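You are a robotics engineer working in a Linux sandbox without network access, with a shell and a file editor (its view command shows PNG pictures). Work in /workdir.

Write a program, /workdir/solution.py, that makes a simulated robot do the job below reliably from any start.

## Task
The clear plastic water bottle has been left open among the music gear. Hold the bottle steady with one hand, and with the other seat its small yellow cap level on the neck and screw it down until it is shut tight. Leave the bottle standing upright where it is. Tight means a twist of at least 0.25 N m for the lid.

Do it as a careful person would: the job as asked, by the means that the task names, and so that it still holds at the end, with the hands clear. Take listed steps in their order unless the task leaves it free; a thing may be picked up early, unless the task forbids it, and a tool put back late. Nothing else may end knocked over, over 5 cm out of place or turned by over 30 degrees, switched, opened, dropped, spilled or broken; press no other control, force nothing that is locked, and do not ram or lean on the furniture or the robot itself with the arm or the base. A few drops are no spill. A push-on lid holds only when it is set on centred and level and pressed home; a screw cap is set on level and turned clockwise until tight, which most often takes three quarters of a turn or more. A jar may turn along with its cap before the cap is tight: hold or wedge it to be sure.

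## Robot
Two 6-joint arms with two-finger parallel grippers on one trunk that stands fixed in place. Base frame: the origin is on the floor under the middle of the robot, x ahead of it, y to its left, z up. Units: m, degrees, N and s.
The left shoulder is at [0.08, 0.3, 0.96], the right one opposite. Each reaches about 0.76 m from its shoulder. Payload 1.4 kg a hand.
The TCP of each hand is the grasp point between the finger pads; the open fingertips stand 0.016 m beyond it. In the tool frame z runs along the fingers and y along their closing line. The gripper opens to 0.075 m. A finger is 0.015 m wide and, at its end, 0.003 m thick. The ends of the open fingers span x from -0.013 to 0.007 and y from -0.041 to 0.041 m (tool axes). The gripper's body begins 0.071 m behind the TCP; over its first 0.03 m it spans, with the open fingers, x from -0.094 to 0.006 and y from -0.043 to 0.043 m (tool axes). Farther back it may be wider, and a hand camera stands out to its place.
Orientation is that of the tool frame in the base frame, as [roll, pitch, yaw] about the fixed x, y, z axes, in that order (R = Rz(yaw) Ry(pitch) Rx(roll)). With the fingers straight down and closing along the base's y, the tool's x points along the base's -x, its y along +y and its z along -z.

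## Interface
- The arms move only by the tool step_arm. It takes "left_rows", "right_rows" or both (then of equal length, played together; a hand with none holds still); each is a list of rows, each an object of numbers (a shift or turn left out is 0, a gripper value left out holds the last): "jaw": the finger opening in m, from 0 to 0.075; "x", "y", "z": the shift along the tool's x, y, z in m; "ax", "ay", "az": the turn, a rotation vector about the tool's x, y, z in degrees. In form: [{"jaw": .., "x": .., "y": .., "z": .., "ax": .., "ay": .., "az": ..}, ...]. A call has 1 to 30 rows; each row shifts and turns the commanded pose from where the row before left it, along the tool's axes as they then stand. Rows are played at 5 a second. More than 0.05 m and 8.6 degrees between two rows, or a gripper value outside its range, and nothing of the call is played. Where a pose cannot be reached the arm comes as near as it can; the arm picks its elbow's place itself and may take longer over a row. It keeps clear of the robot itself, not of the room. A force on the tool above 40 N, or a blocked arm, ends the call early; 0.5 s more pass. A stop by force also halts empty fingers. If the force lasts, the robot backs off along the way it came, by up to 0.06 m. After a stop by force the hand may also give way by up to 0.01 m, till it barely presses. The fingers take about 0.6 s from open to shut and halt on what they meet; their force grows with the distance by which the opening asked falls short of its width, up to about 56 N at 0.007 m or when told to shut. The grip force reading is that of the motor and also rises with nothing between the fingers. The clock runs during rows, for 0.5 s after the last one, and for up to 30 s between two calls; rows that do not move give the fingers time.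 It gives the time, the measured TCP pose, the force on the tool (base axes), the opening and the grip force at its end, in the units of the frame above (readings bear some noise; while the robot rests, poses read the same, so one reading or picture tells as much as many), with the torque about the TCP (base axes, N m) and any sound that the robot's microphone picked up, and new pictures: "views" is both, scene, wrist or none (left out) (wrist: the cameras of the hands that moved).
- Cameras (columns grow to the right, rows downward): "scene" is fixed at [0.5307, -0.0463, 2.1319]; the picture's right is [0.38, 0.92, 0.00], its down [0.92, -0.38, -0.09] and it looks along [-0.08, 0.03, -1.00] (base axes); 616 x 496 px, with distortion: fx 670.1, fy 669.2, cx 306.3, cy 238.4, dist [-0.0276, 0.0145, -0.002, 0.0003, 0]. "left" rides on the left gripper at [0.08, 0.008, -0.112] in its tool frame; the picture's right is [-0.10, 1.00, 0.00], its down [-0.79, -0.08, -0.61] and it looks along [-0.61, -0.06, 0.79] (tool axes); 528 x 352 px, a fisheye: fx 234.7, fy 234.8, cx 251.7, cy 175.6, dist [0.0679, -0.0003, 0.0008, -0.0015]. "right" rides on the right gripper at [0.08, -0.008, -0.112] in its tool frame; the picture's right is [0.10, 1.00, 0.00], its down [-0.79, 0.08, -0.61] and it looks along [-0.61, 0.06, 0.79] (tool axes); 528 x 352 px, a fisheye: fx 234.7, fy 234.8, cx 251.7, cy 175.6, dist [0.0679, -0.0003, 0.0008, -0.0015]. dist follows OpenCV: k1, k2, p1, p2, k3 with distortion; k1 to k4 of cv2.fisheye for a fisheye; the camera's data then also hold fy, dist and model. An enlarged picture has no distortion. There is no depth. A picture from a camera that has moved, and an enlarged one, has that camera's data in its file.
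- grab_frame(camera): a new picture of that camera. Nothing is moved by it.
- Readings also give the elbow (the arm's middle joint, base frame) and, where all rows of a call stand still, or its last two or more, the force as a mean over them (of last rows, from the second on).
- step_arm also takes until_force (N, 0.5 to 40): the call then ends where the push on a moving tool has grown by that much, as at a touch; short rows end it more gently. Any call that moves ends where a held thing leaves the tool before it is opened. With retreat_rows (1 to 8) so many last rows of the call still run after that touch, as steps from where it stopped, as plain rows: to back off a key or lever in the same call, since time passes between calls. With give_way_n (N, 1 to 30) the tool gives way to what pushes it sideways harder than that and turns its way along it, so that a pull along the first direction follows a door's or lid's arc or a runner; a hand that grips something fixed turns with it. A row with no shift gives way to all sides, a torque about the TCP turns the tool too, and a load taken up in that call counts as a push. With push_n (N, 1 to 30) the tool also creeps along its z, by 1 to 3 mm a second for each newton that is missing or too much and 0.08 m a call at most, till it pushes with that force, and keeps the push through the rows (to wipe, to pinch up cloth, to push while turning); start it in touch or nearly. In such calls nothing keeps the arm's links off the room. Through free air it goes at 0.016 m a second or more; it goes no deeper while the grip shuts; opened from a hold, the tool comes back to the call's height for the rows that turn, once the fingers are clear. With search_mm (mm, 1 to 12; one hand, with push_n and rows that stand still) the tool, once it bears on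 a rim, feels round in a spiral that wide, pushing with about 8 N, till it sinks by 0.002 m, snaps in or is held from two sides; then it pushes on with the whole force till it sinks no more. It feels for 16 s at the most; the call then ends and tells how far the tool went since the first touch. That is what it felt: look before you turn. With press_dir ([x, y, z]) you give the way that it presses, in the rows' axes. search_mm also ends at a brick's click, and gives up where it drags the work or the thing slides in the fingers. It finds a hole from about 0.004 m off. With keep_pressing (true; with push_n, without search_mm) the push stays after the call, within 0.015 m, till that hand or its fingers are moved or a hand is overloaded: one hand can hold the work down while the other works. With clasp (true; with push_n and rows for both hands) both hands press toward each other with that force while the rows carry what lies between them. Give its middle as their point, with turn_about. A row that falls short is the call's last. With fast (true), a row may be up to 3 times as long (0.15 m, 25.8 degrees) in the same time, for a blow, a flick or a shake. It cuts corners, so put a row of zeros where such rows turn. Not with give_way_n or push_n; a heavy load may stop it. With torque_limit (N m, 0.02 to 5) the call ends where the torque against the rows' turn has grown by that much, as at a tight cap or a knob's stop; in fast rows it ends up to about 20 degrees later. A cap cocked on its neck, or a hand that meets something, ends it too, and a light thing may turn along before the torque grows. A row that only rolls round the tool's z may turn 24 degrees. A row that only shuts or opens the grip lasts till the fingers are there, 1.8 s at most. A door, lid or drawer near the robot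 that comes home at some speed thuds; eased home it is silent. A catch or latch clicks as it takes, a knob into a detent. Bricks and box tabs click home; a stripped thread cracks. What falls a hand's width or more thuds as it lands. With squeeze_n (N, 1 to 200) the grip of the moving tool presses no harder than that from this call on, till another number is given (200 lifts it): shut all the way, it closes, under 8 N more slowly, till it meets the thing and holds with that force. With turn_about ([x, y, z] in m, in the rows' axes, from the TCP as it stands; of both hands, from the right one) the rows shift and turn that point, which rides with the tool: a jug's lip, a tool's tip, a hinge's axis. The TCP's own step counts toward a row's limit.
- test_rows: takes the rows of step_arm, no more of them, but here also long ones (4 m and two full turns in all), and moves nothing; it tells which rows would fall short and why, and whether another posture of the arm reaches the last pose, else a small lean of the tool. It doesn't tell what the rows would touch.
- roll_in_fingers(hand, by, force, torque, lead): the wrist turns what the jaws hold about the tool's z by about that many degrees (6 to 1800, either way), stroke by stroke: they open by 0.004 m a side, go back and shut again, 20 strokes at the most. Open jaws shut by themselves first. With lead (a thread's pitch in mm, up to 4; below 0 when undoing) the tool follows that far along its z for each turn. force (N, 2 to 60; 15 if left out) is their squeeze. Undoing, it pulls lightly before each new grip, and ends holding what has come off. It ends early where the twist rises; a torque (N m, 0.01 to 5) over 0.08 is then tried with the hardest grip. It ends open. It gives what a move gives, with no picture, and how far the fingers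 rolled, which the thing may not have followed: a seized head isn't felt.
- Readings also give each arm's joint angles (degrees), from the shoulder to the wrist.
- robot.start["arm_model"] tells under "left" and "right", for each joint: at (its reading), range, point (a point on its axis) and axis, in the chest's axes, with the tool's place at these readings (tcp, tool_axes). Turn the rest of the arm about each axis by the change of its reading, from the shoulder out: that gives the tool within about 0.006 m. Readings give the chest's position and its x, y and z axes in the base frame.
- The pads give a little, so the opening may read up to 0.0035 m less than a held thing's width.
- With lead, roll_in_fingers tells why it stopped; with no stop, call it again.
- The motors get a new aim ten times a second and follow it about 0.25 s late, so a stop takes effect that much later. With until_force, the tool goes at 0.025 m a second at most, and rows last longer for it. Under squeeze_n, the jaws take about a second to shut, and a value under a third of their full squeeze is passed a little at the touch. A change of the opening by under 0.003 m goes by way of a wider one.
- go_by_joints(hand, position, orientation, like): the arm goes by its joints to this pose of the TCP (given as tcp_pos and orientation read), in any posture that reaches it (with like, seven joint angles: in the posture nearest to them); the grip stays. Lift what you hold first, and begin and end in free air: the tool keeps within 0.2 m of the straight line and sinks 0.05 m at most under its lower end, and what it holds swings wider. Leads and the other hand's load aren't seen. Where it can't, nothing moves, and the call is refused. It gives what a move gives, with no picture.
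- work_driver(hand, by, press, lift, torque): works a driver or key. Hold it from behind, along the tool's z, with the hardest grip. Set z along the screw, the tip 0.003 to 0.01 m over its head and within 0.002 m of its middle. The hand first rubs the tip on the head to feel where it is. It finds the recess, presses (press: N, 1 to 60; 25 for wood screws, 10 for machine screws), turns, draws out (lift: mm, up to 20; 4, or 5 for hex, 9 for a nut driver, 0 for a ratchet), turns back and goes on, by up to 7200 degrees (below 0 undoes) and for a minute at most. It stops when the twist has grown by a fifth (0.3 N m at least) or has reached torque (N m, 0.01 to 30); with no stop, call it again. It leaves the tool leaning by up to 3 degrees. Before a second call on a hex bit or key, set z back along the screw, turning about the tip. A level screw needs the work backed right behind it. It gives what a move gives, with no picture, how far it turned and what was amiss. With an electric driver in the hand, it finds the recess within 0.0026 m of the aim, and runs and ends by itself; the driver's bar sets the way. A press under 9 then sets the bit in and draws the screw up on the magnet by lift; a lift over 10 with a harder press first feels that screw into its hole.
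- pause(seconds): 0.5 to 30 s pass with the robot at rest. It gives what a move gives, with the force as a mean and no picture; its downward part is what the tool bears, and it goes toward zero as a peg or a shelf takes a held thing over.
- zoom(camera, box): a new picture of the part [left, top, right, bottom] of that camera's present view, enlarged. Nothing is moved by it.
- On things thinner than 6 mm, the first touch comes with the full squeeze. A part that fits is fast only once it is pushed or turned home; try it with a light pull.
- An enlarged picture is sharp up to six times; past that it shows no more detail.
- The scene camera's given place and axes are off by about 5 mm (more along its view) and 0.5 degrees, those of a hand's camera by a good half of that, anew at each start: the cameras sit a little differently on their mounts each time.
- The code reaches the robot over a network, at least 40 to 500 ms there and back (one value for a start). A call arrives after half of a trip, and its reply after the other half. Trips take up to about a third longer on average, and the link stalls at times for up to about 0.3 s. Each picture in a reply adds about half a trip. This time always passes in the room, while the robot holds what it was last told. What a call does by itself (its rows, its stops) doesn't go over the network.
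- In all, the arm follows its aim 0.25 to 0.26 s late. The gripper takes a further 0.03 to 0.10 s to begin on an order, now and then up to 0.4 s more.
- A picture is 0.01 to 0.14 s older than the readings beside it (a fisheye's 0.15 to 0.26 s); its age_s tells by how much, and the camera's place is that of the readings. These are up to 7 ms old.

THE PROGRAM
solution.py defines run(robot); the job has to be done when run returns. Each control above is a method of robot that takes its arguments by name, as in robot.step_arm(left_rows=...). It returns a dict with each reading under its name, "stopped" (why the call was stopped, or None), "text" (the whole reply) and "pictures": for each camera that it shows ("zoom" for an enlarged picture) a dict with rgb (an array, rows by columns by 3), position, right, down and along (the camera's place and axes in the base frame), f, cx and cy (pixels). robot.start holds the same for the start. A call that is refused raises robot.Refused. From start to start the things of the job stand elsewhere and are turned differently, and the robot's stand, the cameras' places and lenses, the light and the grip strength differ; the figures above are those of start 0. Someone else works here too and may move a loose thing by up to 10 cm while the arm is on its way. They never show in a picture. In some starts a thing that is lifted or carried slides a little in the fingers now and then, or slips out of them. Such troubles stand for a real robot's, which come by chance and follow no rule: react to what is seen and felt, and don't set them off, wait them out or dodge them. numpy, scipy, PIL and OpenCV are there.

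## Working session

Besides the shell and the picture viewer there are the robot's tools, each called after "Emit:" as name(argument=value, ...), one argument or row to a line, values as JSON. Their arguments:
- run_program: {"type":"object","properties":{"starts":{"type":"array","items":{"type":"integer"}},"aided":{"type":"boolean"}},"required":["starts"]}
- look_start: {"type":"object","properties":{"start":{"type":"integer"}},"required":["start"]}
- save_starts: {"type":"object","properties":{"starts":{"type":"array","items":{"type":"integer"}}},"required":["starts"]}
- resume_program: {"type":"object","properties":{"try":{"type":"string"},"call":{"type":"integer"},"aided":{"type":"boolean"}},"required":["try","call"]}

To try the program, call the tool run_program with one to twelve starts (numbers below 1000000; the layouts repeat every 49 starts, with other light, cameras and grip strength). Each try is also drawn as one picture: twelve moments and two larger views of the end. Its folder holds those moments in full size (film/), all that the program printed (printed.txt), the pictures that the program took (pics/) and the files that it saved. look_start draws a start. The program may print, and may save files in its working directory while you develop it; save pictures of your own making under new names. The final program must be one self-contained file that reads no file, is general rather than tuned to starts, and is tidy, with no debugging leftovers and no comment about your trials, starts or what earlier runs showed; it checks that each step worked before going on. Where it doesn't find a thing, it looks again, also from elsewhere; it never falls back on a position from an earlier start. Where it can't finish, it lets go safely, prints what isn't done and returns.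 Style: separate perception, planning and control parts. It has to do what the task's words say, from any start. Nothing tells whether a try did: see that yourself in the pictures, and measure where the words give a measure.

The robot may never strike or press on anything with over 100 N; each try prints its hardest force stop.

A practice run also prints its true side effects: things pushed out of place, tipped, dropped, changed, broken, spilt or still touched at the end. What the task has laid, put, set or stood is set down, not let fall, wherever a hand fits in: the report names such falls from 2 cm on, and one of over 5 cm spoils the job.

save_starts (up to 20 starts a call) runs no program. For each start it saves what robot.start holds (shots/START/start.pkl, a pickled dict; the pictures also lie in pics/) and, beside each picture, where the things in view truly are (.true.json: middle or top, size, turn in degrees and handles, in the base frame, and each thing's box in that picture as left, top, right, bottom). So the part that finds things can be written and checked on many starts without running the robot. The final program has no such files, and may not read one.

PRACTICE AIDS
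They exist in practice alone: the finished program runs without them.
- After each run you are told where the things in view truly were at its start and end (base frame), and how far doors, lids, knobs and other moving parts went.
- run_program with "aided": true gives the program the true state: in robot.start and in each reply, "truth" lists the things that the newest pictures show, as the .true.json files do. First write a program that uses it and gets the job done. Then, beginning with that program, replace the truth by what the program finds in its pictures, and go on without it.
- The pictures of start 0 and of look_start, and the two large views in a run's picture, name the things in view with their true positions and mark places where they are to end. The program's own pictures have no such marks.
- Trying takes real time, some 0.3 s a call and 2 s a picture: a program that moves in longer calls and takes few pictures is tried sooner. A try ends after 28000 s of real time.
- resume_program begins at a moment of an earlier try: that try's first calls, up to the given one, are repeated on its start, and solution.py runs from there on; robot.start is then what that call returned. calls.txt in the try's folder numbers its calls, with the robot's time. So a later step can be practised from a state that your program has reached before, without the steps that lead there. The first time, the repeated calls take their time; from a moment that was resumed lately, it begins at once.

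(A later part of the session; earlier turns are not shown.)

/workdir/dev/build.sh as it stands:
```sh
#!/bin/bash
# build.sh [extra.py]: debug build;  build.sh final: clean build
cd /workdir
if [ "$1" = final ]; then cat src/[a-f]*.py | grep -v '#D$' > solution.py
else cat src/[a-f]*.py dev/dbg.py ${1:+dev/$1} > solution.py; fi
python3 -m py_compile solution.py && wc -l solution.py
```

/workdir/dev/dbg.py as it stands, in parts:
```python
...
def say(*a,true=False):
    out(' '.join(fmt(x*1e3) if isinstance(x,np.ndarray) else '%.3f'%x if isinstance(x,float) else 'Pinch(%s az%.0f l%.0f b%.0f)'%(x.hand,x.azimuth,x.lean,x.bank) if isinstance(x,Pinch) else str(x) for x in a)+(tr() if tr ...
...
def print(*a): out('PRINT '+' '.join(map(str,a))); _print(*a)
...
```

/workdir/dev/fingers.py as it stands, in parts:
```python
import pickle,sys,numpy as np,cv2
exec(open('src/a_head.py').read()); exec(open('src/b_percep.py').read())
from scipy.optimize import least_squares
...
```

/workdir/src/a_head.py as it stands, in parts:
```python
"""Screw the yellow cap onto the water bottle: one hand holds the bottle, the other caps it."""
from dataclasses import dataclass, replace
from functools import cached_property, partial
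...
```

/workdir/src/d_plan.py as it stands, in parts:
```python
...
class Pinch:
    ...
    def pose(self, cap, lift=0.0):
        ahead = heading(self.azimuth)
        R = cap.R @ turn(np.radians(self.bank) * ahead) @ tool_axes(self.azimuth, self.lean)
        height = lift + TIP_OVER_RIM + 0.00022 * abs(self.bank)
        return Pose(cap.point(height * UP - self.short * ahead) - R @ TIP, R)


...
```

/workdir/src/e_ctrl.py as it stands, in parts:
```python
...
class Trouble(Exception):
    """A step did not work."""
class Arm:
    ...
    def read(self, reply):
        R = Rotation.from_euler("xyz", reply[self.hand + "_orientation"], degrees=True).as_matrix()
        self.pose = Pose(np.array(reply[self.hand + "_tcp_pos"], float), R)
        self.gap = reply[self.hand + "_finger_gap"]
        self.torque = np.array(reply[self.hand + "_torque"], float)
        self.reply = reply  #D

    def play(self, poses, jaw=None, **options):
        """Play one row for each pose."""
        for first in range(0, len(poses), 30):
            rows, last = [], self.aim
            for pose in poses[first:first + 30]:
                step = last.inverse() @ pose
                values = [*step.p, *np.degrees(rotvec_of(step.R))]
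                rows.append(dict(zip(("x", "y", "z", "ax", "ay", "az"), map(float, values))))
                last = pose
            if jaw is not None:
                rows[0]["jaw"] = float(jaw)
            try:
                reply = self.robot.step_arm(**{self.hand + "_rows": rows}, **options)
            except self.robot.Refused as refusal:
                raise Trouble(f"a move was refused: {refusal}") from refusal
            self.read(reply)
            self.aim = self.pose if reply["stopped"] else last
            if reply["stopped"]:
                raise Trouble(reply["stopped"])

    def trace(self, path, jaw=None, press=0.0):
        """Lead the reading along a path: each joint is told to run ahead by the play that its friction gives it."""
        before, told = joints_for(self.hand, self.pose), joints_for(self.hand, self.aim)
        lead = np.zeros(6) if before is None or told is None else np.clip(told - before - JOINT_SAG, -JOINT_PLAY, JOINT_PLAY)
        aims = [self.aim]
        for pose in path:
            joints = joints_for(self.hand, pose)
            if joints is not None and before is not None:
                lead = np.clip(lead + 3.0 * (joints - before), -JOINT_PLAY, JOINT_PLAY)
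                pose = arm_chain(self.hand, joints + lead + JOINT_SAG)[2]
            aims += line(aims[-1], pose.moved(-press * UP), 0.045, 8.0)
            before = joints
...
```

```bash
cd /workdir && cat src/f_job.py
```

```text
# ---------------------------------------------------------------- the job

PINCH_SQUEEZE, TWIST_SQUEEZE, HOLD_SQUEEZE = 25, 35, 30
CAP_GAPS, BOTTLE_GAPS = (0.027, 0.034), (0.054, 0.066)
# The twist is read with the wrist's friction in it, about 0.12 N m.
FIRM_TWIST, HARD_TWIST = 0.45, 0.65
CLOCKWISE, TURN_STEP, THREAD_TURN, LONGEST_TURN = -1, 8.0, 330.0, 600.0
ATTEMPTS, SEATINGS = 6, 4


def grips(arm, gaps):
    return gaps[0] < arm.gap < gaps[1]


class Job:
    """The steps of the job. Each hand works in the frame of its own readings, on what its own camera shows."""

    def __init__(self, robot):
        self.arms = {hand: Arm(robot, hand) for hand in HANDS}
        self.cameras = {hand: Camera(robot, hand, self.arms[hand]) for hand in HANDS}
        self.scene = Camera(robot, "scene")
        self.foot = self.cap_place = None     # where the bottle and the cap stand on the desk
        self.watch = {}                       # how cameras at rest saw the bottle
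        self.pinch = self.grasp = None        # how the cap was taken, and its pose in that hand
        self.origin = None                    # the cap's pose before that, as the hand saw it
        self.neck = self.hold_azimuth = None  # the bottle as the capping hand sees it, and whence it is held
        self.stroke = self.turned = 0.0       # the angle of a stroke, and how far the cap has been turned in all
        self.cap_on = self.tight = False

    @property
    def capper(self):
        return self.arms[self.pinch.hand]

    @property
    def holder(self):
        return self.arms[other(self.pinch.hand)]

    def work(self):
        if not self.cap_on:
            self.fetch_cap()
        self.hold_bottle()
        self.cap_bottle()

    # ------------------------------------------------------------ looking round

    def get_ready(self):
        for hand, arm in self.arms.items():
            arm.move(arm.pose.moved(0.1 * UP), 0.04)
            for azimuth in (0, -30, 30):
                arm.move(Pose(np.array([0.38, side_of(hand) * 0.27, 1.1]), tool_axes(azimuth, 62)), 0.04, LOOSE_OPENING)
                self.cameras[hand].calibrate()
                if self.cameras[hand].mount_support > 0.85:
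                    break
            say('calibrated', hand, self.cameras[hand].mount_support, self.cameras[hand].mount_error)  #D
            arm.move(lookout_pose(hand, 0), 0.04)

    def survey(self, mark, hands, not_at=None):
        """The foot of the cap or the bottle, found by the fixed camera or else by these hands from post after post."""
        fit = self.scene.search(mark, not_at)
        if fit is not None and fit.support < SURE_SUPPORT:
            if not any(self.cameras[hand].sight(mark, upright(fit.foot), 0.03) for hand in hands):
                fit = None
        for post in range(len(LOOKOUTS)):
            for hand in hands:
                if fit is None:
                    self.arms[hand].enter(lookout_pose(hand, post), 0.04)
                    fit = self.cameras[hand].search(mark, not_at)
                    self.arms[hand].leave()
        if fit is None:
            raise Trouble(f"the {'cap' if mark is CAP else 'bottle'} is not to be seen")
        say('survey', 'cap' if mark is CAP else 'bottle', fit.foot, true=True)  #D
        return fit.foot

    def watch_bottle(self, idle_hand):
        """Note how the cameras that are to stay put see the bottle."""
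        fits = {camera: camera.sight(RING, upright(self.foot), 0.025) for camera in (self.scene, self.cameras[idle_hand])}
        self.watch = {camera: fit for camera, fit in fits.items() if fit is not None}

    def check_bottle(self):
        """The bottle may be hidden by the hand, but it may not show anywhere else than before."""
        for camera, before in self.watch.items():
            now = camera.sight(RING, before.pose)
            if now is not None and np.linalg.norm(now.foot - before.foot) < 0.015:
                return
        for camera, before in self.watch.items():
            now = camera.search(RING, self.cap_place + CAP.height * UP)
            if now is not None and np.linalg.norm(now.foot - before.foot) > 0.015:
                raise Trouble("the bottle has been moved")

    # ------------------------------------------------------------ the cap on the desk

    def fetch_cap(self):
        """Take the cap with a hand that can put it on; first shift it if it lies where that hand cannot get at it."""
        for _ in range(3):
            self.cap_place = self.survey(CAP, HANDS)
            self.foot = self.survey(RING, HANDS, self.cap_place + CAP.height * UP)
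            cap, able = upright(self.cap_place), able_hands(self.foot)
            worth, pinch = plan_pick(cap, self.foot, able)
            say('plan', worth, pinch)  #D
            if worth < ENOUGH:
                tests = [bare_desk(camera.wide(), cap.p, self.foot) for camera in (self.scene, *self.cameras.values())]
                first_pinch, spot = plan_shift(cap, self.foot, able, lambda way: any(test(way) for test in tests))
                say('shift', first_pinch, spot)  #D
                if first_pinch is not None:
                    self.take_cap(first_pinch)
                    self.put_cap_down(spot)
                    self.capper.move(lookout_pose(first_pinch.hand, 0), 0.04)
                    continue
            if worth < SCANT:
                break
            self.take_cap(pinch)
            self.capper.leave()
            self.capper.enter(waiting_pose(pinch.hand, self.foot, pinch.lean))
            return
        raise Trouble("no hand can get at the cap")

    def take_cap(self, pinch):
        arm, camera = self.arms[pinch.hand], self.cameras[pinch.hand]
        high, low = plan_approach(pinch, upright(self.cap_place), self.foot)
        self.watch_bottle(other(pinch.hand))
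        arm.move(high, 0.04, PINCH_OPENING)
        self.check_bottle()
        arm.enter(low, 0.025)
        rep(arm, 'low')  #D
        self.check_bottle()
        cap = camera.measure(cap_outline, upright(self.cap_place + 0.006 * UP), CAP.height, 0.025, 0.028, 6.0)
        if cap is None:
            raise Trouble("the cap is no longer where it was seen")
        foot = self.foot + cap.p - self.cap_place
        _, self.pinch = best_pinch([replace(pinch, azimuth=pinch.azimuth + more) for more in range(-6, 7, 3)], cap, foot)
        arm.enter(self.pinch.pose(cap, 0.026), 0.01)
        self.origin = camera.measure(cap_outline, cap, CAP.height, 0.022, 0.007, 4.0)
        if self.origin is None:
            raise Trouble("the cap is no longer where it was seen")
        target = self.pinch.pose(self.origin)
        arm.enter(self.pinch.pose(self.origin, 0.008), 0.006)
        arm.move(target, 0.003)
        arm.settle(target, 0.0015, 0.0012)
        rep(arm, 'at cap', target)  #D
        arm.grip(0.0, PINCH_SQUEEZE)
        rep(arm, 'pinched')  #D
        if not grips(arm, CAP_GAPS):
            raise Trouble("the fingers missed the cap")
        self.grasp = arm.pose.inverse() @ self.origin

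    def put_cap_down(self, spot):
        """Carry the cap low over the desk to a spot and set it down there."""
        arm, shift = self.capper, spot - self.cap_place
        target = self.origin.moved(shift) @ self.grasp.inverse()
        arm.move(arm.pose.moved((target.p[2] + SLIDE_LIFT - arm.pose.p[2]) * UP), 0.004)
        arm.move(target.moved(SLIDE_LIFT * UP), 0.012)
        arm.way_in = [*plan_approach(self.pinch, upright(spot), self.foot), target.moved(LOOK_LIFT * UP)]
        arm.move(target, 0.003, press=0.006)
        rep(arm, 'set down', target)  #D
        arm.move(arm.pose)
        arm.grip(PINCH_OPENING)
        self.grasp, self.cap_place = None, spot
        arm.leave()

    # ------------------------------------------------------------ the bottle

    def hold_bottle(self):
        for _ in range(3):
            try:
                return self.take_bottle()
            except Trouble as trouble:
                print(f"Looking for the bottle again: {trouble}.")
                self.release_bottle()
                self.foot = self.survey(RING, [self.holder.hand], None if self.cap_on else self.capper.pose.point(self.grasp.point(CAP.height * UP)))
                if capping_margin(self.pinch.hand, self.pinch.lean, self.foot) < 0:
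                    break
                self.capper.move(waiting_pose(self.pinch.hand, self.foot, self.pinch.lean))
        raise Trouble("the bottle could not be taken hold of")

    def take_bottle(self):
        arm, camera = self.holder, self.cameras[self.holder.hand]
        _, azimuth = plan_hold(arm.hand, self.foot)
        bottle = upright(self.foot)
        arm.move(within_reach(arm.hand, hold_pose(bottle, azimuth, 0.075, 0.17)), 0.04, WIDE_OPENING)
        bottle = camera.measure(ring_outline, bottle, RING.height, 0.02, 0.035, 5.0)
        if bottle is None:
            raise Trouble("the bottle is no longer where it was seen")
        bottle = upright(bottle.point(RING.height * UP) - RING.height * UP)
        for back, reach in ((HOLD_RUN_UP, 0.02), (0.045, 0.008)):
            arm.enter(hold_pose(bottle, azimuth, back), 0.025 if back == HOLD_RUN_UP else 0.008)
            rep(arm, 'run-up', hold_pose(bottle, azimuth, back))  #D
            bottle = camera.measure(bottle_outline, bottle, 0.125, 0.085, reach, 6.0)
            if bottle is None:
                raise Trouble("the bottle is no longer where it was seen")
        target = hold_pose(bottle, azimuth)
        arm.move(hold_pose(bottle, azimuth, 0.035), 0.008)
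        arm.settle(hold_pose(bottle, azimuth, 0.035), 0.002, 0.004)
        arm.way_in[-1] = hold_pose(bottle, azimuth, HOLD_RUN_UP)
        arm.move(target, 0.008)
        arm.settle(target, 0.0015, 0.004)
        rep(arm, 'at bottle', target)  #D
        arm.grip(0.0, HOLD_SQUEEZE)
        rep(arm, 'holding')  #D
        if not grips(arm, BOTTLE_GAPS):
            raise Trouble("the fingers missed the bottle")
        self.hold_azimuth = azimuth

    def release_bottle(self):
        if self.holder.gap < WIDE_OPENING - 0.003:
            self.holder.grip(WIDE_OPENING)
        self.holder.leave()
        self.holder.move(lookout_pose(self.holder.hand, 0), 0.04)

    # ------------------------------------------------------------ the cap on the bottle

    def cap_bottle(self):
        self.come_over_neck()
        for _ in range(SEATINGS):
            if self.seat_cap() and self.screw_cap():
                return
            self.lift_cap_off()
        raise Trouble("the cap does not take the thread")

    def look_at_neck(self, cap, reach=0.006):
        """Measure the neck and the cap anew; return the cap's pose in the bottle's frame."""
        camera, roll = self.cameras[self.pinch.hand], 3.0
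        if self.grasp is not None:
            cap, roll = between_pads(cap, self.capper.pose), 0.1
        for widen in (1.0, 2.5):
            ends = np.array([self.neck.point(RING.height * UP), cap.point(CAP.height * UP)])
            view = camera.close_up(ends.mean(axis=0), 0.02 + widen * reach + np.linalg.norm(ends[1] - ends[0]) / 2)
            neck = view and found(view, ring_outline, self.neck, RING.height, min(widen * reach, 0.035), 3.0 * widen)
            seen = view and found(view, held_cap_outline, cap, CAP.height, 0.005 * widen, (roll * widen, 4.0 * widen))
            if neck and seen:
                self.neck = neck
                if self.grasp is not None:
                    self.grasp = self.capper.pose.inverse() @ seen
                say('neck', (neck.inverse() @ seen).p, np.radians((neck.inverse() @ seen).axis[:2] * 3.283), 'in hand', self.capper.pose.inverse().point(seen.p), true=True)  #D
                return neck.inverse() @ seen
        raise Trouble(f"the {'cap' if neck else 'neck'} is not where it should be")

    def look_at_held_cap(self, reach=0.006):
        return self.look_at_neck(self.capper.pose @ self.grasp, reach)

    def over_neck(self, height):
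        """The tool's pose that has the held cap on the bottle's axis, with its rim at this height."""
        R = turn_between(self.capper.pose.R @ self.grasp.axis, self.neck.axis) @ self.capper.pose.R
        return Pose(self.neck.point(height * UP) - R @ self.grasp.p, R)

    def come_over_neck(self):
        arm = self.capper
        self.neck = upright(self.foot + self.origin.p - self.cap_place, self.origin.axis)
        self.neck = self.neck.moved((self.neck.p + RING.height * UP) - self.neck.point(RING.height * UP))
        pinch, self.stroke = plan_stroke(arm.hand, self.neck, self.hold_azimuth, [self.pinch.lean])
        say('first stroke', pinch, self.stroke)  #D
        if pinch is None:
            raise Trouble("the neck is out of reach")
        self.pinch = pinch
        target = within_reach(arm.hand, pinch.pose(self.neck, LIP_HEIGHT + 0.035).moved(-0.01 * heading(pinch.azimuth)))
        arm.enter(within_reach(arm.hand, target.moved(0.02 * UP)))
        arm.enter(target, 0.01)
        self.look_at_held_cap(0.022)

    def seat_cap(self):
        """Line the cap up over the neck, lower it, and tell whether it has sunk onto the thread."""
        arm = self.capper
        for height in (0.014, 0.005, 0.004, 0.004, 0.004):
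            target = self.over_neck(LIP_HEIGHT + height)
            arm.move(target, 0.004)
            arm.settle(target, 0.001 if height < 0.01 else 0.003, 0.003)
            rep(arm, 'line up', target)  #D
            cap = self.look_at_held_cap()
            if height < 0.01 and np.hypot(*cap.p[:2]) < 0.0013 and angle_between(cap.axis, UP) < 1.5:
                break
        self.cap_on = True
        for press in (0.005, 0.009, 0.013):
            arm.move(self.over_neck(RIM_SEATED), 0.0025, press=press)
            rep(arm, 'seated')  #D
            cap = self.look_at_held_cap()
            if np.hypot(*cap.p[:2]) > 0.003 or angle_between(cap.axis, UP) > 4.0:
                break
            if cap.p[2] < RIM_SEATED + 0.0012:
                return True
        return False

    def twist(self, sense):
        """Turn the cap through one stroke; tell whether it came to resist."""
        arm, start, twists = self.capper, self.capper.pose, []
        angles = np.linspace(0.0, self.stroke, int(np.ceil(self.stroke / TURN_STEP)) + 1)
        for before, angle in zip(angles, angles[1:]):
            path = [start.spun(self.neck, sense * part) for part in np.linspace(before, angle, 3)[1:]]
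            arm.trace(path, press=0.005 if sense == CLOCKWISE else 0.0)
            self.turned -= sense * (angle - before)
            twists.append(arm.torque @ self.neck.axis)
            turned(self, angle)  #D
            if twists[-1] > HARD_TWIST or sum(twist > FIRM_TWIST for twist in twists) >= 3:
                return True
        return False

    def open_pinch(self):
        """Let go of the cap on the neck; return its pose in the bottle's frame."""
        arm = self.capper
        cap = arm.pose @ self.grasp
        arm.move(arm.pose)
        arm.grip(LOOSE_OPENING)
        self.grasp = None
        return self.look_at_neck(cap)

    def pinch_again(self, cap, sense):
        """Swing the open hand round the cap on the neck, and pinch it for a stroke in this sense."""
        arm = self.capper
        pinch, self.stroke = plan_stroke(arm.hand, self.neck, self.hold_azimuth, (54.0, 50.0, 58.0))
        if pinch is None:
            raise Trouble("the neck is out of reach")
        self.pinch = pinch if sense == CLOCKWISE else replace(pinch, azimuth=pinch.azimuth - self.stroke)
        arm.move(self.pinch.pose(self.neck, cap.p[2] + 0.003), 0.004)
        cap = self.look_at_neck(self.neck @ cap)
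        target = self.pinch.pose(self.neck, cap.p[2])
        arm.move(target, 0.002)
        arm.settle(target, 0.0015, 0.0013)
        rep(arm, 'regrip', target)  #D
        arm.grip(0.0, TWIST_SQUEEZE)
        if not grips(arm, CAP_GAPS):
            raise Trouble("the fingers missed the cap")
        self.grasp = arm.pose.inverse() @ self.neck @ cap

    def screw_cap(self):
        """Turn stroke by stroke until the cap resists; tell whether it then sits level and all the way down."""
        while True:
            resists = self.twist(CLOCKWISE)
            cap = self.open_pinch()
            down = cap.p[2] < RIM_TIGHT + 0.0013 and angle_between(cap.axis, UP) < 4.0
            self.tight = resists and down
            if self.tight:
                return True
            if resists or self.turned > LONGEST_TURN:
                self.pinch_again(cap, -CLOCKWISE)
                return False
            self.pinch_again(cap, CLOCKWISE)

    def lift_cap_off(self):
        """Turn the cap back as far as it may have been screwed on, and lift it off the neck."""
        self.turned = min(self.turned, THREAD_TURN)
        while self.turned > 0:
            self.twist(-CLOCKWISE)
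            self.pinch_again(self.open_pinch(), -CLOCKWISE if self.turned > 0 else CLOCKWISE)
        self.turned = 0.0
        self.capper.move(self.capper.pose.moved(0.016 * self.neck.axis), 0.003)
        if self.look_at_held_cap().p[2] < LIP_HEIGHT:
            raise Trouble("the cap does not come off the neck")
        self.cap_on = False

    # ------------------------------------------------------------ ending

    def let_go(self):
        """Leave the cap on the neck or on the desk and the bottle standing, and take the hands away."""
        if self.pinch is not None:
            arm = self.capper
            if self.grasp is not None and grips(arm, CAP_GAPS) and not self.cap_on:
                arm.leave()
                self.release_bottle()
                for pose in plan_approach(self.pinch, upright(self.cap_place), self.foot):
                    arm.move(pose, 0.025)
                self.put_cap_down(self.cap_place)
            self.grasp = None
            if arm.gap < PINCH_OPENING - 0.003:
                arm.grip(PINCH_OPENING)
            if self.cap_on:
                arm.move(arm.pose.moved(0.025 * UP), 0.008)
            arm.leave()
            self.release_bottle()
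        for hand, arm in self.arms.items():
            arm.leave()
            arm.move(lookout_pose(hand, 0), 0.04)


def run(robot):
    job = Job(robot)
    job.get_ready()
    for _ in range(ATTEMPTS):
        try:
            job.work()
        except Trouble as trouble:
            print(f"Setback: {trouble}.")
            if STOP_AT_TROUBLE: return  #D
        job.let_go()
        if job.tight:
            print("The cap is screwed on tight and the bottle stands free.")
            return
    print("Not done: the cap is not screwed on tight.")
```

```bash
cd /workdir && cat dev/dbg.py dev/stop.py dev/sum.sh dev/show.py dev/e12.py
```

```text
import pickle,sys
np.set_printoptions(precision=1,suppress=True,linewidth=200)
LOG=[]; LINES=[]; NOW={'truth':{}, 'clock':0,'n':0,'said':''}; STOP_AT_TROUBLE=False
def fmt(a,n=1): return '['+' '.join('%.*f'%(n,x) for x in np.ravel(a))+']'
def out(s): LINES.append('%3d %5.1f %s'%(NOW['n'],NOW['clock'],s))
def tr():
    return ' | '+' '.join('%s%s y%.0f t%d'%(k[0],fmt(np.array(t['centre'])*1e3,0),t['yaw'],t['tilt']) for k,t in NOW['truth'].items())
def say(*a,true=False):
    out(' '.join(fmt(x*1e3) if isinstance(x,np.ndarray) else '%.3f'%x if isinstance(x,float) else 'Pinch(%s az%.0f l%.0f b%.0f)'%(x.hand,x.azimuth,x.lean,x.bank) if isinstance(x,Pinch) else str(x) for x in a)+(tr() if true else ''))
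def rep(A,tag,T=None):
    j=joints_for(A.hand,A.pose)
    out('%-9s %s p%s e%s %s F%s T%s g%.1f el%.0f'%(tag,A.hand[0],fmt(A.pose.p*1e3),fmt((A.pose.p-A.aim.p)*1e3),'miss%s %.1f'%(fmt((A.pose.p-T.p)*1e3),A.pose.gap_to(T)[1]) if T else '',fmt(A.reply[A.hand+'_contact_force'],0),fmt(A.torque,2),A.gap*1e3,-1 if j is None else j[2]))
def turned(job,angle):
    A=job.capper; r=A.reply; h=job.holder.hand
    out('  turn %.0f T%s F%s g%.1f H%s'%(angle,fmt(A.torque,2),fmt(r[A.hand+'_contact_force'],0),A.gap*1e3,fmt(r[h+'_torque'],2)))
LEADS=[]
def leads(A,was,path,press):
    js=[joints_for(A.hand,x) for x in ([was]+list(path))[-2:]+[A.aim,A.pose,was]]
    if all(j is not None for j in js): LEADS.append((NOW['n'],A.hand,press,len(path),*js))
class Spy:
    def __init__(s,r): s._r=r; s.start=r.start; s.Refused=r.Refused; s.note(r.start,'start')
    def note(s,r,name):
        NOW['clock']=r.get('clock',NOW['clock'])
        for t in r.get('truth',[]):
            if t['name'] in('lid','water bottle'):
                old=NOW['truth'].get(t['name'])
                if old and np.linalg.norm(np.subtract(old['centre'],t['centre']))>.012 and t['centre'][2]<.87: out('TRUTH %s %s -> %s tilt %s'%(t['name'],old['centre'],t['centre'],t['tilt']))
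                NOW['truth'][t['name']]=t
        if r.get('pictures'):
            LOG.append((str(NOW['n']),{'pictures':{k:{**p,'rgb':cv2.imencode('.png',np.ascontiguousarray(p['rgb']))[1]} for k,p in r['pictures'].items()},'truth':r.get('truth')}))
        if r.get('stopped'): out('STOPPED '+r['stopped'][:200])
        for l in r.get('text','').split('\n'):
            if any(w in l.lower() for w in('sound','thud','crack','click','short','near as')): out('TEXT '+l[:200])
    def __getattr__(s,name):
        def call(**k):
            r=getattr(s._r,name)(**k); NOW['n']+=1; s.note(r,name); return r
        return call
_run=run; _print=print
def print(*a): out('PRINT '+' '.join(map(str,a))); _print(*a)
def run(robot):
    try: _run(Spy(robot))
    finally:
        open('trace.txt','w').write('\n'.join(LINES)+'\n'); pickle.dump(LEADS,open('leads.pkl','wb')); pickle.dump(LOG,open('log.pkl','wb')); _print('calls',NOW['n'],'clock',NOW['clock'])
STOP_AT_TROUBLE=True
#!/bin/bash
# sum.sh RUN [starts...]
cd /workdir; r=$1; shift
for d in $( [ $# -gt 0 ] && for s in "$@"; do echo runs/${r}_start$s; done || ls -d runs/${r}_start*); do echo "== $d"
grep -h ' plan \|shift\|PRINT\|TEXT\|STOP' $d/trace.txt | cut -c1-170
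grep -h TRUTH $d/trace.txt | grep -v 'lid.*0\.7[6-9][0-9]*\] tilt [0-9]$\|lid.*0\.8[0-9]*\] tilt [0-9]$'
echo -n "  min support: "; for o in cap_outline ring_outline held_cap_outline bottle_outline; do echo -n "$o $(grep -h " fit $o" $d/trace.txt | awk '{print $5}' | sort -n | head -1) "; done
echo " lineups $(grep -c 'line up' $d/trace.txt) presses $(grep -c ' seated' $d/trace.txt)"
echo -n "  twist: "; grep '  turn' $d/trace.txt | tail -8 | sed 's/.*turn \([0-9]*\) T\[[^ ]* [^ ]* \([^]]*\)\].*/\1:\2/' | tr '\n' ' '; echo "n=$(grep -c '  turn' $d/trace.txt)"; grep ' neck ' $d/trace.txt | tail -1
done
import sys,pickle,numpy as np,cv2,glob
# usage: show.py out ncols scale run:call,call ...
out=sys.argv[1]; n=int(sys.argv[2]); sc=float(sys.argv[3]); ims=[]; cache={}
for a in sys.argv[4:]:
    run,tags=a.split(':')
    if run not in cache: cache[run]=pickle.load(open(f'runs/{run}/log.pkl','rb'))
    for tag in tags.split(','):
      for t,r in cache[run]:
        if t==tag:
            for k,p in r['pictures'].items():
                im=cv2.imdecode(p['rgb'],1)[...,::-1]; f=sc*500/max(im.shape); im=cv2.resize(im,None,fx=f,fy=f,interpolation=cv2.INTER_AREA)
                if p['position'][2]<1.4 and p['down'][2]>0: im=im[::-1,::-1]
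                im=np.ascontiguousarray(im); cv2.putText(im,run[4:]+' '+tag,(5,18),0,0.5,(0,255,0),1); ims.append(im)
H=max(i.shape[0] for i in ims);W=max(i.shape[1] for i in ims)
ims=[cv2.copyMakeBorder(i,0,H-i.shape[0],0,W-i.shape[1],0) for i in ims]
while len(ims)%n: ims.append(np.zeros_like(ims[0]))
cv2.imwrite(out,np.vstack([np.hstack(ims[i:i+n]) for i in range(0,len(ims),n)]))
def _run(robot):
    global JOINT_PLAY,JOINT_SAG
    sets={'A':([.145,.6,.255,.13,.13,.17],0),'B':([.22,.85,.52,.5,.3,.28],-.2),'C':([.19,.72,.4,.3,.22,.22],-.15),'D':([.19,.85,.4,.2,.22,.22],-.3),'E':([.19,.7,.6,.4,.22,.22],-.35)}
    rng=np.random.default_rng(1); data=[]
    for hand,(x,y,daz) in (('right',(.53,.03,35)),('left',(.56,-.06,25))):
        A=Arm(robot,hand); A.move(A.pose.moved(.15*UP)); foot=np.array([x,y,.85])
        base=Pinch(hand,natural_azimuth(hand,foot)+daz,54).pose(upright(foot),.15); A.move(base.moved(.05*UP)); A.move(base)
        moves=[(rng.uniform(-.002,.002,3),z) for _ in range(5) for z in (.012,.003,.002,-.005)]
        for k,(pl,sag) in sets.items():
            JOINT_PLAY=np.array(pl); JOINT_SAG=np.array([0,0,sag,0,0,0]); E=[]
            for d,z in moves:
                T=base.moved((d if z>0 else last)*[1,1,0]+z*UP); last=d; was=A.pose
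                A.move(T,.0025); out_=heading(natural_azimuth(hand,foot)); e=A.pose.p-T.p
                E.append([e@out_*1e3,np.cross(UP,out_)@e*1e3,e[2]*1e3,A.pose.gap_to(T)[1]]); data.append((hand,k,was,T,A.aim,A.pose))
            E=np.array(E); _print(hand[0],k,'mean',fmt(E.mean(0)),'rms',fmt(np.sqrt((E**2).mean(0))),'| descents mean',fmt(E[3::4].mean(0)),'rms',fmt(np.sqrt((E[3::4]**2).mean(0))))
        A.move(lookout_pose(hand,0))
    pickle.dump([(h,k,*[joints_for(h,p) for p in r]) for h,k,*r in data],open('data.pkl','wb'))
```

```bash
cd /workdir && ls runs | tail -12; grep -h 'TEXT' runs/*/trace.txt | cut -c1-260 | head -20; ls runs/020*; cat runs/020*/printed.txt | head -40; head -12 runs/020*/calls.txt | cut -c1-400
```

```text
018_start3
018_start4
018_start7
018_start9
019_start10
019_start11
019_start13
019_start19
019_start20
019_start9
020_start11
020_start9
181 294.4 TEXT left hand out of reach, approached as far as the arm can: row 3 (row 3: the arm would meet the other arm; short by 0.023 m and 0.0 degrees)
  1   1.6 TEXT right hand out of reach, approached as far as the arm can: row 5 (row 5: joint 4 at its end (1 is at the shoulder); short by 0.024 m and 0.0 degrees)
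105 299.5 TEXT left hand out of reach, approached as far as the arm can: row 5 (row 5: joint 4 at its end (1 is at the shoulder); short by 0.027 m and 0.0 degrees)
  1   1.6 TEXT right hand out of reach, approached as far as the arm can: row 5 (row 5: joint 4 at its end (1 is at the shoulder); short by 0.029 m and 0.0 degrees)
105 364.3 TEXT left hand out of reach, approached as far as the arm can: row 5 (row 5: joint 4 at its end (1 is at the shoulder); short by 0.026 m and 0.0 degrees)
runs/020_start11:
calls.txt
data.pkl
film
film.png
leads.pkl
log.pkl
pics
printed.txt
solution.py
trace.txt

runs/020_start9:
calls.txt
data.pkl
film
film.png
leads.pkl
log.pkl
pics
printed.txt
solution.py
trace.txt
r A mean [-0.3 -0.1 -28.2 0.4] rms [0.6 0.6 28.5 0.5] | descents mean [-0.5 0.1 -28.1 0.4] rms [0.7 0.8 28.1 0.4]
r B mean [0.5 -0.3 -24.7 0.3] rms [0.6 0.9 24.8 0.4] | descents mean [0.4 -0.1 -25.2 0.4] rms [0.6 1.1 25.2 0.4]
r C mean [0.9 -0.7 -24.5 0.3] rms [1.1 1.1 24.7 0.3] | descents mean [0.8 -0.8 -25.6 0.3] rms [1.1 0.9 25.8 0.3]
r D mean [2.6 -0.8 -21.8 0.4] rms [2.6 1.2 22.0 0.4] | descents mean [2.3 -0.3 -20.3 0.5] rms [2.4 1.1 20.6 0.5]
r E mean [2.1 -0.7 -21.5 0.4] rms [2.1 1.1 21.6 0.4] | descents mean [2.0 0.1 -22.8 0.3] rms [2.1 0.4 22.9 0.3]
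l A mean [0.9 -0.6 -33.6 0.7] rms [1.1 0.9 33.9 0.8] | descents mean [1.1 -0.5 -33.0 0.6] rms [1.2 0.8 33.1 0.7]
l B mean [1.0 -0.5 -32.3 0.6] rms [1.2 0.9 32.6 0.7] | descents mean [0.8 -0.5 -33.5 0.7] rms [1.0 0.6 33.7 0.7]
l C mean [0.7 -0.1 -33.0 0.6] rms [0.9 0.8 33.2 0.7] | descents mean [0.4 -0.4 -34.6 0.7] rms [0.7 0.8 34.7 0.7]
l D mean [0.8 0.2 -35.2 0.6] rms [1.0 0.9 35.6 0.6] | descents mean [0.6 -0.6 -35.8 0.6] rms [0.7 0.9 35.9 0.6]
l E mean [1.8 -0.5 -33.7 0.5] rms [2.1 1.0 34.1 0.6] | descents mean [1.9 -0.1 -33.4 0.4] rms [2.2 0.5 33.5 0.4]
calls 208 clock 670.5
r A mean [0.9 -0.2 -34.5 0.4] rms [1.1 0.6 34.6 0.4] | descents mean [0.8 -0.3 -34.4 0.2] rms [0.9 0.5 34.4 0.2]
r B mean [0.5 -0.3 -33.1 0.4] rms [0.8 0.9 33.2 0.5] | descents mean [0.3 -0.0 -33.6 0.5] rms [0.5 0.7 33.7 0.5]
r C mean [1.1 -0.4 -32.6 0.3] rms [1.2 0.9 32.7 0.3] | descents mean [1.0 -0.6 -32.9 0.4] rms [1.0 1.0 33.0 0.4]
r D mean [1.0 -0.4 -31.8 0.4] rms [1.2 0.8 31.9 0.4] | descents mean [0.9 0.0 -30.9 0.3] rms [0.9 0.7 31.0 0.3]
r E mean [1.5 -0.6 -28.5 0.3] rms [1.6 1.1 28.6 0.3] | descents mean [1.6 -0.6 -28.6 0.3] rms [1.6 1.1 28.7 0.3]
l A mean [1.1 0.3 -33.5 0.6] rms [1.2 0.9 34.0 0.7] | descents mean [0.7 0.3 -37.4 0.8] rms [0.7 0.5 37.5 0.8]
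l B mean [0.5 -0.1 -34.0 0.6] rms [0.7 1.0 34.4 0.7] | descents mean [0.6 -0.1 -35.9 0.6] rms [0.8 0.8 36.2 0.7]
l C mean [-0.3 -1.4 -32.6 0.4] rms [0.6 1.6 33.1 0.5] | descents mean [-0.3 -1.4 -34.1 0.3] rms [0.8 1.5 34.2 0.5]
l D mean [-1.2 -0.6 -30.4 0.4] rms [1.5 1.2 30.7 0.5] | descents mean [-1.4 -0.7 -31.1 0.4] rms [1.6 1.2 31.3 0.4]
l E mean [-1.9 -0.2 -25.2 0.6] rms [2.0 0.7 25.6 0.6] | descents mean [-1.7 -0.3 -26.1 0.5] rms [1.8 0.5 26.6 0.6]
calls 208 clock 718.8
==> runs/020_start11/calls.txt <==
1 1.6 s step_arm
2 5.2 s step_arm
3 6.3 s step_arm
4 10.9 s step_arm
5 13.3 s step_arm
6 16.4 s step_arm
7 19.0 s step_arm
8 23.6 s step_arm
9 26.0 s step_arm
10 29.3 s step_arm
11 32.5 s step_arm
12 37.0 s step_arm

==> runs/020_start9/calls.txt <==
1 1.6 s step_arm
2 5.1 s step_arm
3 6.1 s step_arm
4 10.3 s step_arm
5 13.0 s step_arm
6 16.7 s step_arm
7 19.9 s step_arm
8 24.9 s step_arm
9 27.8 s step_arm
10 31.6 s step_arm
11 34.7 s step_arm
12 40.0 s step_arm
```

```bash
cd /workdir && python3 - <<'E'
import re
s=open('src/e_ctrl.py').read()
s=s.replace('''        self.gap = reply[self.hand + "_finger_gap"]
''','''        self.joints = list(reply[self.hand + "_joint angles"])
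        self.gap = reply[self.hand + "_finger_gap"]
''')
s=s.replace('''            self.read(reply)
            self.aim = self.pose if reply["stopped"] else last
            if reply["stopped"]:
                raise Trouble(reply["stopped"])
''','''            self.read(reply)
            self.aim = last
            if reply["stopped"] or "out of reach" in reply["text"]:
                self.anchor()
            if reply["stopped"]:
                raise Trouble(reply["stopped"])

    def anchor(self):
        """Rows are relative, so after one that was not played out, tell the arm the pose that it is in."""
        self.aim = self.pose
        orientation = Rotation.from_matrix(self.pose.R).as_euler("xyz", degrees=True)
        with suppress(self.robot.Refused):
            self.read(self.robot.go_by_joints(hand=self.hand, position=self.pose.p.tolist(),
                                              orientation=orientation.tolist(), like=self.joints))
        say('anchored', self.pose.p - self.aim.p, self.reply['text'][:300])  #D
''')
open('src/e_ctrl.py','w').write(s)
s=open('src/a_head.py').read()
s=s.replace('from dataclasses import','from contextlib import suppress\nfrom dataclasses import')
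open('src/a_head.py','w').write(s)
s=open('dev/e12.py').read()
s=s.replace(",'D':([.19,.85,.4,.2,.22,.22],-.3),'E':([.19,.7,.6,.4,.22,.22],-.35)}",",'D':([.18,.8,.35,.3,.2,.2],0)}")
s=s.replace("for _ in range(5) for z","for _ in range(4) for z")
open('dev/e12.py','w').write(s)
E
python3 -c "
import pickle
s=pickle.load(open('shots/0/start.pkl','rb')); print([k for k in s])"; dev/build.sh e12.py
```

```text
['stopped', 'text', 'clock', 'left_tcp_pos', 'left_orientation', 'left_contact_force', 'left_torque', 'left_finger_gap', 'left_finger_force', 'left_joint angles', 'left_elbow', 'right_tcp_pos', 'right_orientation', 'right_contact_force', 'right_torque', 'right_finger_gap', 'right_finger_force', 'right_joint angles', 'right_elbow', 'chest position', 'chest axes', 'pictures', 'arm_model']
1323 solution.py
```

Emit:
run_program(
  starts=[9,11],
)

```text
start 9: the program ran to its end; ended at 241 s after 139 calls; force stops 0; side effects: none; picture: runs/021_start9/film.png
truly, at the start (base frame, m): water bottle middle [0.508, -0.064, 0.856], turned 105.0 degrees; tape record key middle [0.479, 0.377, 0.793], slid to -0.0 (shut 0.0, open 0.002); tape play key middle [0.501, 0.354, 0.793], slid to -0.0 (shut 0.0, open 0.002); tape rewind key middle [0.524, 0.332, 0.793], slid to -0.0 (shut 0.0, open 0.002); tape stop key middle [0.547, 0.309, 0.793], slid to -0.0 (shut 0.0, open 0.002); tape recorder lid middle [0.57, 0.401, 0.807], turned to -0.0 degrees (shut 0.0, open 100.0); cassette middle [0.389, 0.474, 0.756], turned -37.0 degrees; tape recorder middle [0.587, 0.417, 0.778], turned -45.0 degrees; cassette middle [0.456, 0.541, 0.756], turned -46.0 degrees; velvet record brush middle [0.665, 0.198, 0.763], turned -35.0 degrees; marker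 pen middle [0.696, 0.336, 0.759], turned 40.0 degrees; sponge middle [0.265, 0.576, 0.766]; cassette middle [0.523, 0.608, 0.756], turned -55.0 degrees; rechargeable battery middle [0.304, 0.645, 0.757], turned -5.0 degrees; top desk drawers desk drawer middle [0.46, 0.22, 0.504], slid to 0.0 (shut 0.0, open 0.385); lid middle [0.651, -0.014, 0.756], turned -45.0 degrees
truly, at the end (base frame, m): water bottle middle [0.508, -0.064, 0.856], turned 105.0 degrees; tape record key middle [0.479, 0.377, 0.793], slid to -0.0 (shut 0.0, open 0.002); tape play key middle [0.501, 0.354, 0.793], slid to -0.0 (shut 0.0, open 0.002); tape rewind key middle [0.524, 0.332, 0.793], slid to -0.0 (shut 0.0, open 0.002); tape stop key middle [0.547, 0.309, 0.793], slid to -0.0 (shut 0.0, open 0.002); tape recorder lid middle [0.57, 0.401, 0.807], turned to -0.0 degrees (shut 0.0, open 100.0); cassette middle [0.389, 0.474, 0.756], turned -37.0 degrees; tape recorder middle [0.587, 0.417, 0.778], turned -45.0 degrees; velvet record brush middle [0.665, 0.198, 0.763], turned -35.0 degrees; cassette middle [0.456, 0.541, 0.756], turned -46.0 degrees
truly, parts that move: tape record key slides from 0 (shut) to 2 (open) mm: -0 at the start, -0 to -0 on the way, -0 at the end; tape play key slides from 0 (shut) to 2 (open) mm: -0 at the start, -0 to -0 on the way, -0 at the end; tape rewind key slides from 0 (shut) to 2 (open) mm: -0 at the start, -0 to -0 on the way, -0 at the end; tape stop key slides from 0 (shut) to 2 (open) mm: -0 at the start, -0 to -0 on the way, -0 at the end; tape recorder lid turns from 0 (shut) to 100 (open) degrees: -0 at the start, -0 to -0 on the way, -0 at the end; top desk drawers desk drawer slides from 0 (shut) to 385 (open) mm: 0 at the start, 0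 to 0 on the way, 0 at the end; speed switch slides from 0 (shut) to 30 (open) mm: 0 at the start, 0 to 0 on the way, 0 at the end; record player start key slides from 0 (shut) to 2 (open) mm: -0 at the start, -0 to -0 on the way, -0 at the end
r A mean [-0.4 -0.3 -1.5 0.4] rms [0.8 0.7 2.3 0.5] | descents mean [-1.0 -0.5 -1.7 0.5] rms [1.0 0.8 1.7 0.5]
r B mean [0.4 -0.0 0.4 0.2] rms [0.5 0.6 1.7 0.3] | descents mean [0.2 -0.2 1.0 0.2] rms [0.4 0.6 1.9 0.2]
r C mean [0.5 -0.2 0.0 0.3] rms [0.8 0.7 1.5 0.3] | descents mean [0.3 -0.8 -0.1 0.3] rms [0.5 0.9 0.3 0.4]
r D mean [0.5 -0.2 -0.2 0.2] rms [0.7 0.5 1.6 0.2] | descents mean [0.2 -0.5 0.1 0.2] rms [0.5 0.6 1.1 0.2]
l A mean [0.2 -0.0 -1.7 0.4] rms [0.7 0.5 3.2 0.4] | descents mean [0.0 0.2 -2.2 0.4] rms [0.3 0.3 3.0 0.5]
l B mean [1.0 -0.3 -0.1 0.3] rms [1.2 0.7 4.1 0.4] | descents mean [1.2 -0.5 -2.5 0.3] rms [1.2 1.0 3.0 0.3]
l C mean [0.3 -0.7 -0.5 0.4] rms [0.6 1.1 3.6 0.5] | descents mean [0.1 -0.7 -2.8 0.4] rms [0.3 0.8 2.8 0.4]
l D mean [-0.3 -0.1 -0.9 0.3] rms [0.5 0.7 1.6 0.4] | descents mean [-0.5 -0.0 -1.2 0.4] rms [0.5 0.5 1.2 0.4]
calls 139 clock 240.8

start 11: the program ran to its end; ended at 234 s after 139 calls; force stops 0; side effects: none; picture: runs/021_start11/film.png
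truly, at the start (base frame, m): water bottle middle [0.53, 0.03, 0.856], turned -6.0 degrees; tape record key middle [0.514, 0.342, 0.793], slid to -0.0 (shut 0.0, open 0.002); tape play key middle [0.537, 0.319, 0.793], slid to -0.0 (shut 0.0, open 0.002); tape rewind key middle [0.559, 0.296, 0.793], slid to -0.0 (shut 0.0, open 0.002); cassette middle [0.424, 0.438, 0.756], turned -37.0 degrees; tape stop key middle [0.582, 0.274, 0.793], slid to -0.0 (shut 0.0, open 0.002); tape recorder lid middle [0.606, 0.365, 0.807], turned to -0.0 degrees (shut 0.0, open 100.0); cassette middle [0.491, 0.506, 0.756], turned -46.0 degrees; tape recorder middle [0.622, 0.382, 0.778], turned -45.0 degrees; sponge middle [0.301, 0.541, 0.766]; rechargeable battery middle [0.34, 0.61, 0.757], turned -5.0 degrees; cassette middle [0.559, 0.573, 0.756], turned -55.0 degrees; velvet record brush middle [0.7, 0.163, 0.763], turned -35.0 degrees; marker pen middle [0.732, 0.301, 0.759], turned 40.0 degrees; rechargeable battery middle [0.36, 0.656, 0.757], turned -35.0 degrees; lid middle [0.686, -0.049, 0.756], turned -45.0 degrees
truly, at the end (base frame, m): water bottle middle [0.53, 0.03, 0.856], turned -6.0 degrees; tape record key middle [0.514, 0.342, 0.793], slid to -0.0 (shut 0.0, open 0.002); tape play key middle [0.537, 0.319, 0.793], slid to -0.0 (shut 0.0, open 0.002); tape rewind key middle [0.559, 0.296, 0.793], slid to -0.0 (shut 0.0, open 0.002); tape stop key middle [0.582, 0.274, 0.793], slid to -0.0 (shut 0.0, open 0.002); cassette middle [0.424, 0.438, 0.756], turned -37.0 degrees; tape recorder lid middle [0.606, 0.365, 0.807], turned to -0.0 degrees (shut 0.0, open 100.0); tape recorder middle [0.622, 0.382, 0.778], turned -45.0 degrees; sponge middle [0.301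, 0.541, 0.766]; cassette middle [0.491, 0.506, 0.756], turned -46.0 degrees
truly, parts that move: tape record key slides from 0 (shut) to 2 (open) mm: -0 at the start, -0 to -0 on the way, -0 at the end; tape play key slides from 0 (shut) to 2 (open) mm: -0 at the start, -0 to -0 on the way, -0 at the end; tape rewind key slides from 0 (shut) to 2 (open) mm: -0 at the start, -0 to -0 on the way, -0 at the end; tape stop key slides from 0 (shut) to 2 (open) mm: -0 at the start, -0 to -0 on the way, -0 at the end; tape recorder lid turns from 0 (shut) to 100 (open) degrees: -0 at the start, -0 to -0 on the way, -0 at the end; top desk drawers desk drawer slides from 0 (shut) to 385 (open) mm: 0 at the start, 0 to 0 on the way, 0 at the end; speed switch slides from 0 (shut) to 30 (open) mm: 0 at the start, 0 to 0 on the way, 0 at the end
r A mean [-0.2 -0.2 -1.2 0.5] rms [0.4 0.5 2.5 0.5] | descents mean [-0.5 -0.4 -2.7 0.7] rms [0.6 0.5 2.9 0.7]
r B mean [0.2 0.0 0.3 0.2] rms [0.4 0.4 2.0 0.3] | descents mean [0.3 -0.1 -0.6 0.3] rms [0.3 0.3 1.4 0.3]
r C mean [0.4 0.1 -0.7 0.4] rms [0.6 0.6 1.5 0.4] | descents mean [0.0 -0.2 -1.6 0.3] rms [0.3 0.5 1.7 0.4]
r D mean [-0.3 -0.1 -1.4 0.4] rms [0.6 0.6 2.1 0.4] | descents mean [-0.2 -0.6 -0.8 0.4] rms [0.3 0.7 0.8 0.4]
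l A mean [-0.7 -0.2 -1.8 0.5] rms [1.0 0.6 2.7 0.5] | descents mean [-1.0 -0.2 -2.0 0.6] rms [1.0 0.5 2.2 0.6]
l B mean [-0.3 -0.0 -1.1 0.2] rms [0.7 0.5 1.6 0.2] | descents mean [-0.1 0.3 -1.4 0.3] rms [0.3 0.5 2.0 0.3]
l C mean [-0.6 -0.1 -0.8 0.3] rms [0.8 0.7 1.4 0.3] | descents mean [-0.9 0.4 -1.5 0.3] rms [1.0 0.7 1.9 0.3]
l D mean [-0.9 -0.2 -2.4 0.4] rms [1.0 0.8 3.2 0.4] | descents mean [-1.2 0.1 -2.8 0.3] rms [1.2 1.0 3.8 0.4]
calls 139 clock 233.4
```

```bash
cd /workdir && cat runs/021_start9/trace.txt | cut -c1-500; head -5 runs/021_start9/calls.txt
```

```text
  1   1.6 TEXT right hand out of reach, approached as far as the arm can: row 5 (row 5: joint 4 at its end (1 is at the shoulder); short by 0.029 m and 0.0 degrees)
  2   2.5 anchored [0.1 0.0 0.0] clock: 2.5
left_tcp_pos: [0.3982, 0.3007, 0.8853]
left_orientation: [179.6, 0.3, 179.6]
left_contact_force: [0.3, 0.7, 0.4]
left_torque: [0.0, -0.01, 0.02]
left_finger_gap: 0.0749
left_finger_force: 0.1
left_joint angles: [0.1, 26.7, 0.0, 93.1, 59.9, 90.4, -0.3]
left_elbow: [0.1991, 0.2999, 1.1958]

 70 118.9 TEXT left hand out of reach, approached as far as the arm can: row 5 (row 5: joint 4 at its end (1 is at the shoulder); short by 0.026 m and 0.0 degrees)
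 71 119.7 anchored [0.2 0.2 0.0] clock: 119.7
left_tcp_pos: [0.3976, 0.3009, 1.0078]
left_orientation: [179.6, 0.0, 179.6]
left_contact_force: [-0.7, 0.3, 0.6]
left_torque: [0.01, 0.03, -0.02]
left_finger_gap: 0.0749
left_finger_force: 0.2
left_joint angles: [0.1, 25.7, 0.0, 66.6, 87.7, 90.4, -0.3]
left_elbow: [0.194, 0.2999, 1.197
 72 123.2 TEXT left hand out of reach, approached as far as the arm can: row 14 (row 14: the arm can't take that pose from this posture; short by 0.021 m and 3.0 degrees)
 73 124.0 anchored [0.3 0.5 0.1] clock: 124.0
left_tcp_pos: [0.544, -0.0401, 1.0577]
left_orientation: [179.9, 50.6, 169.7]
left_contact_force: [-1.1, 0.7, 0.1]
left_torque: [-0.04, -0.04, -0.01]
left_finger_gap: 0.0749
left_finger_force: 0.1
left_joint angles: [40.0, 54.6, 0.0, 16.9, 61.9, 112.6, 19.9]
left_elbow: [0.24, 0.1491, 1
1 1.6 s step_arm
2 2.5 s go_by_joints
3 5.9 s step_arm
4 7.2 s step_arm
5 9.4 s step_arm
```

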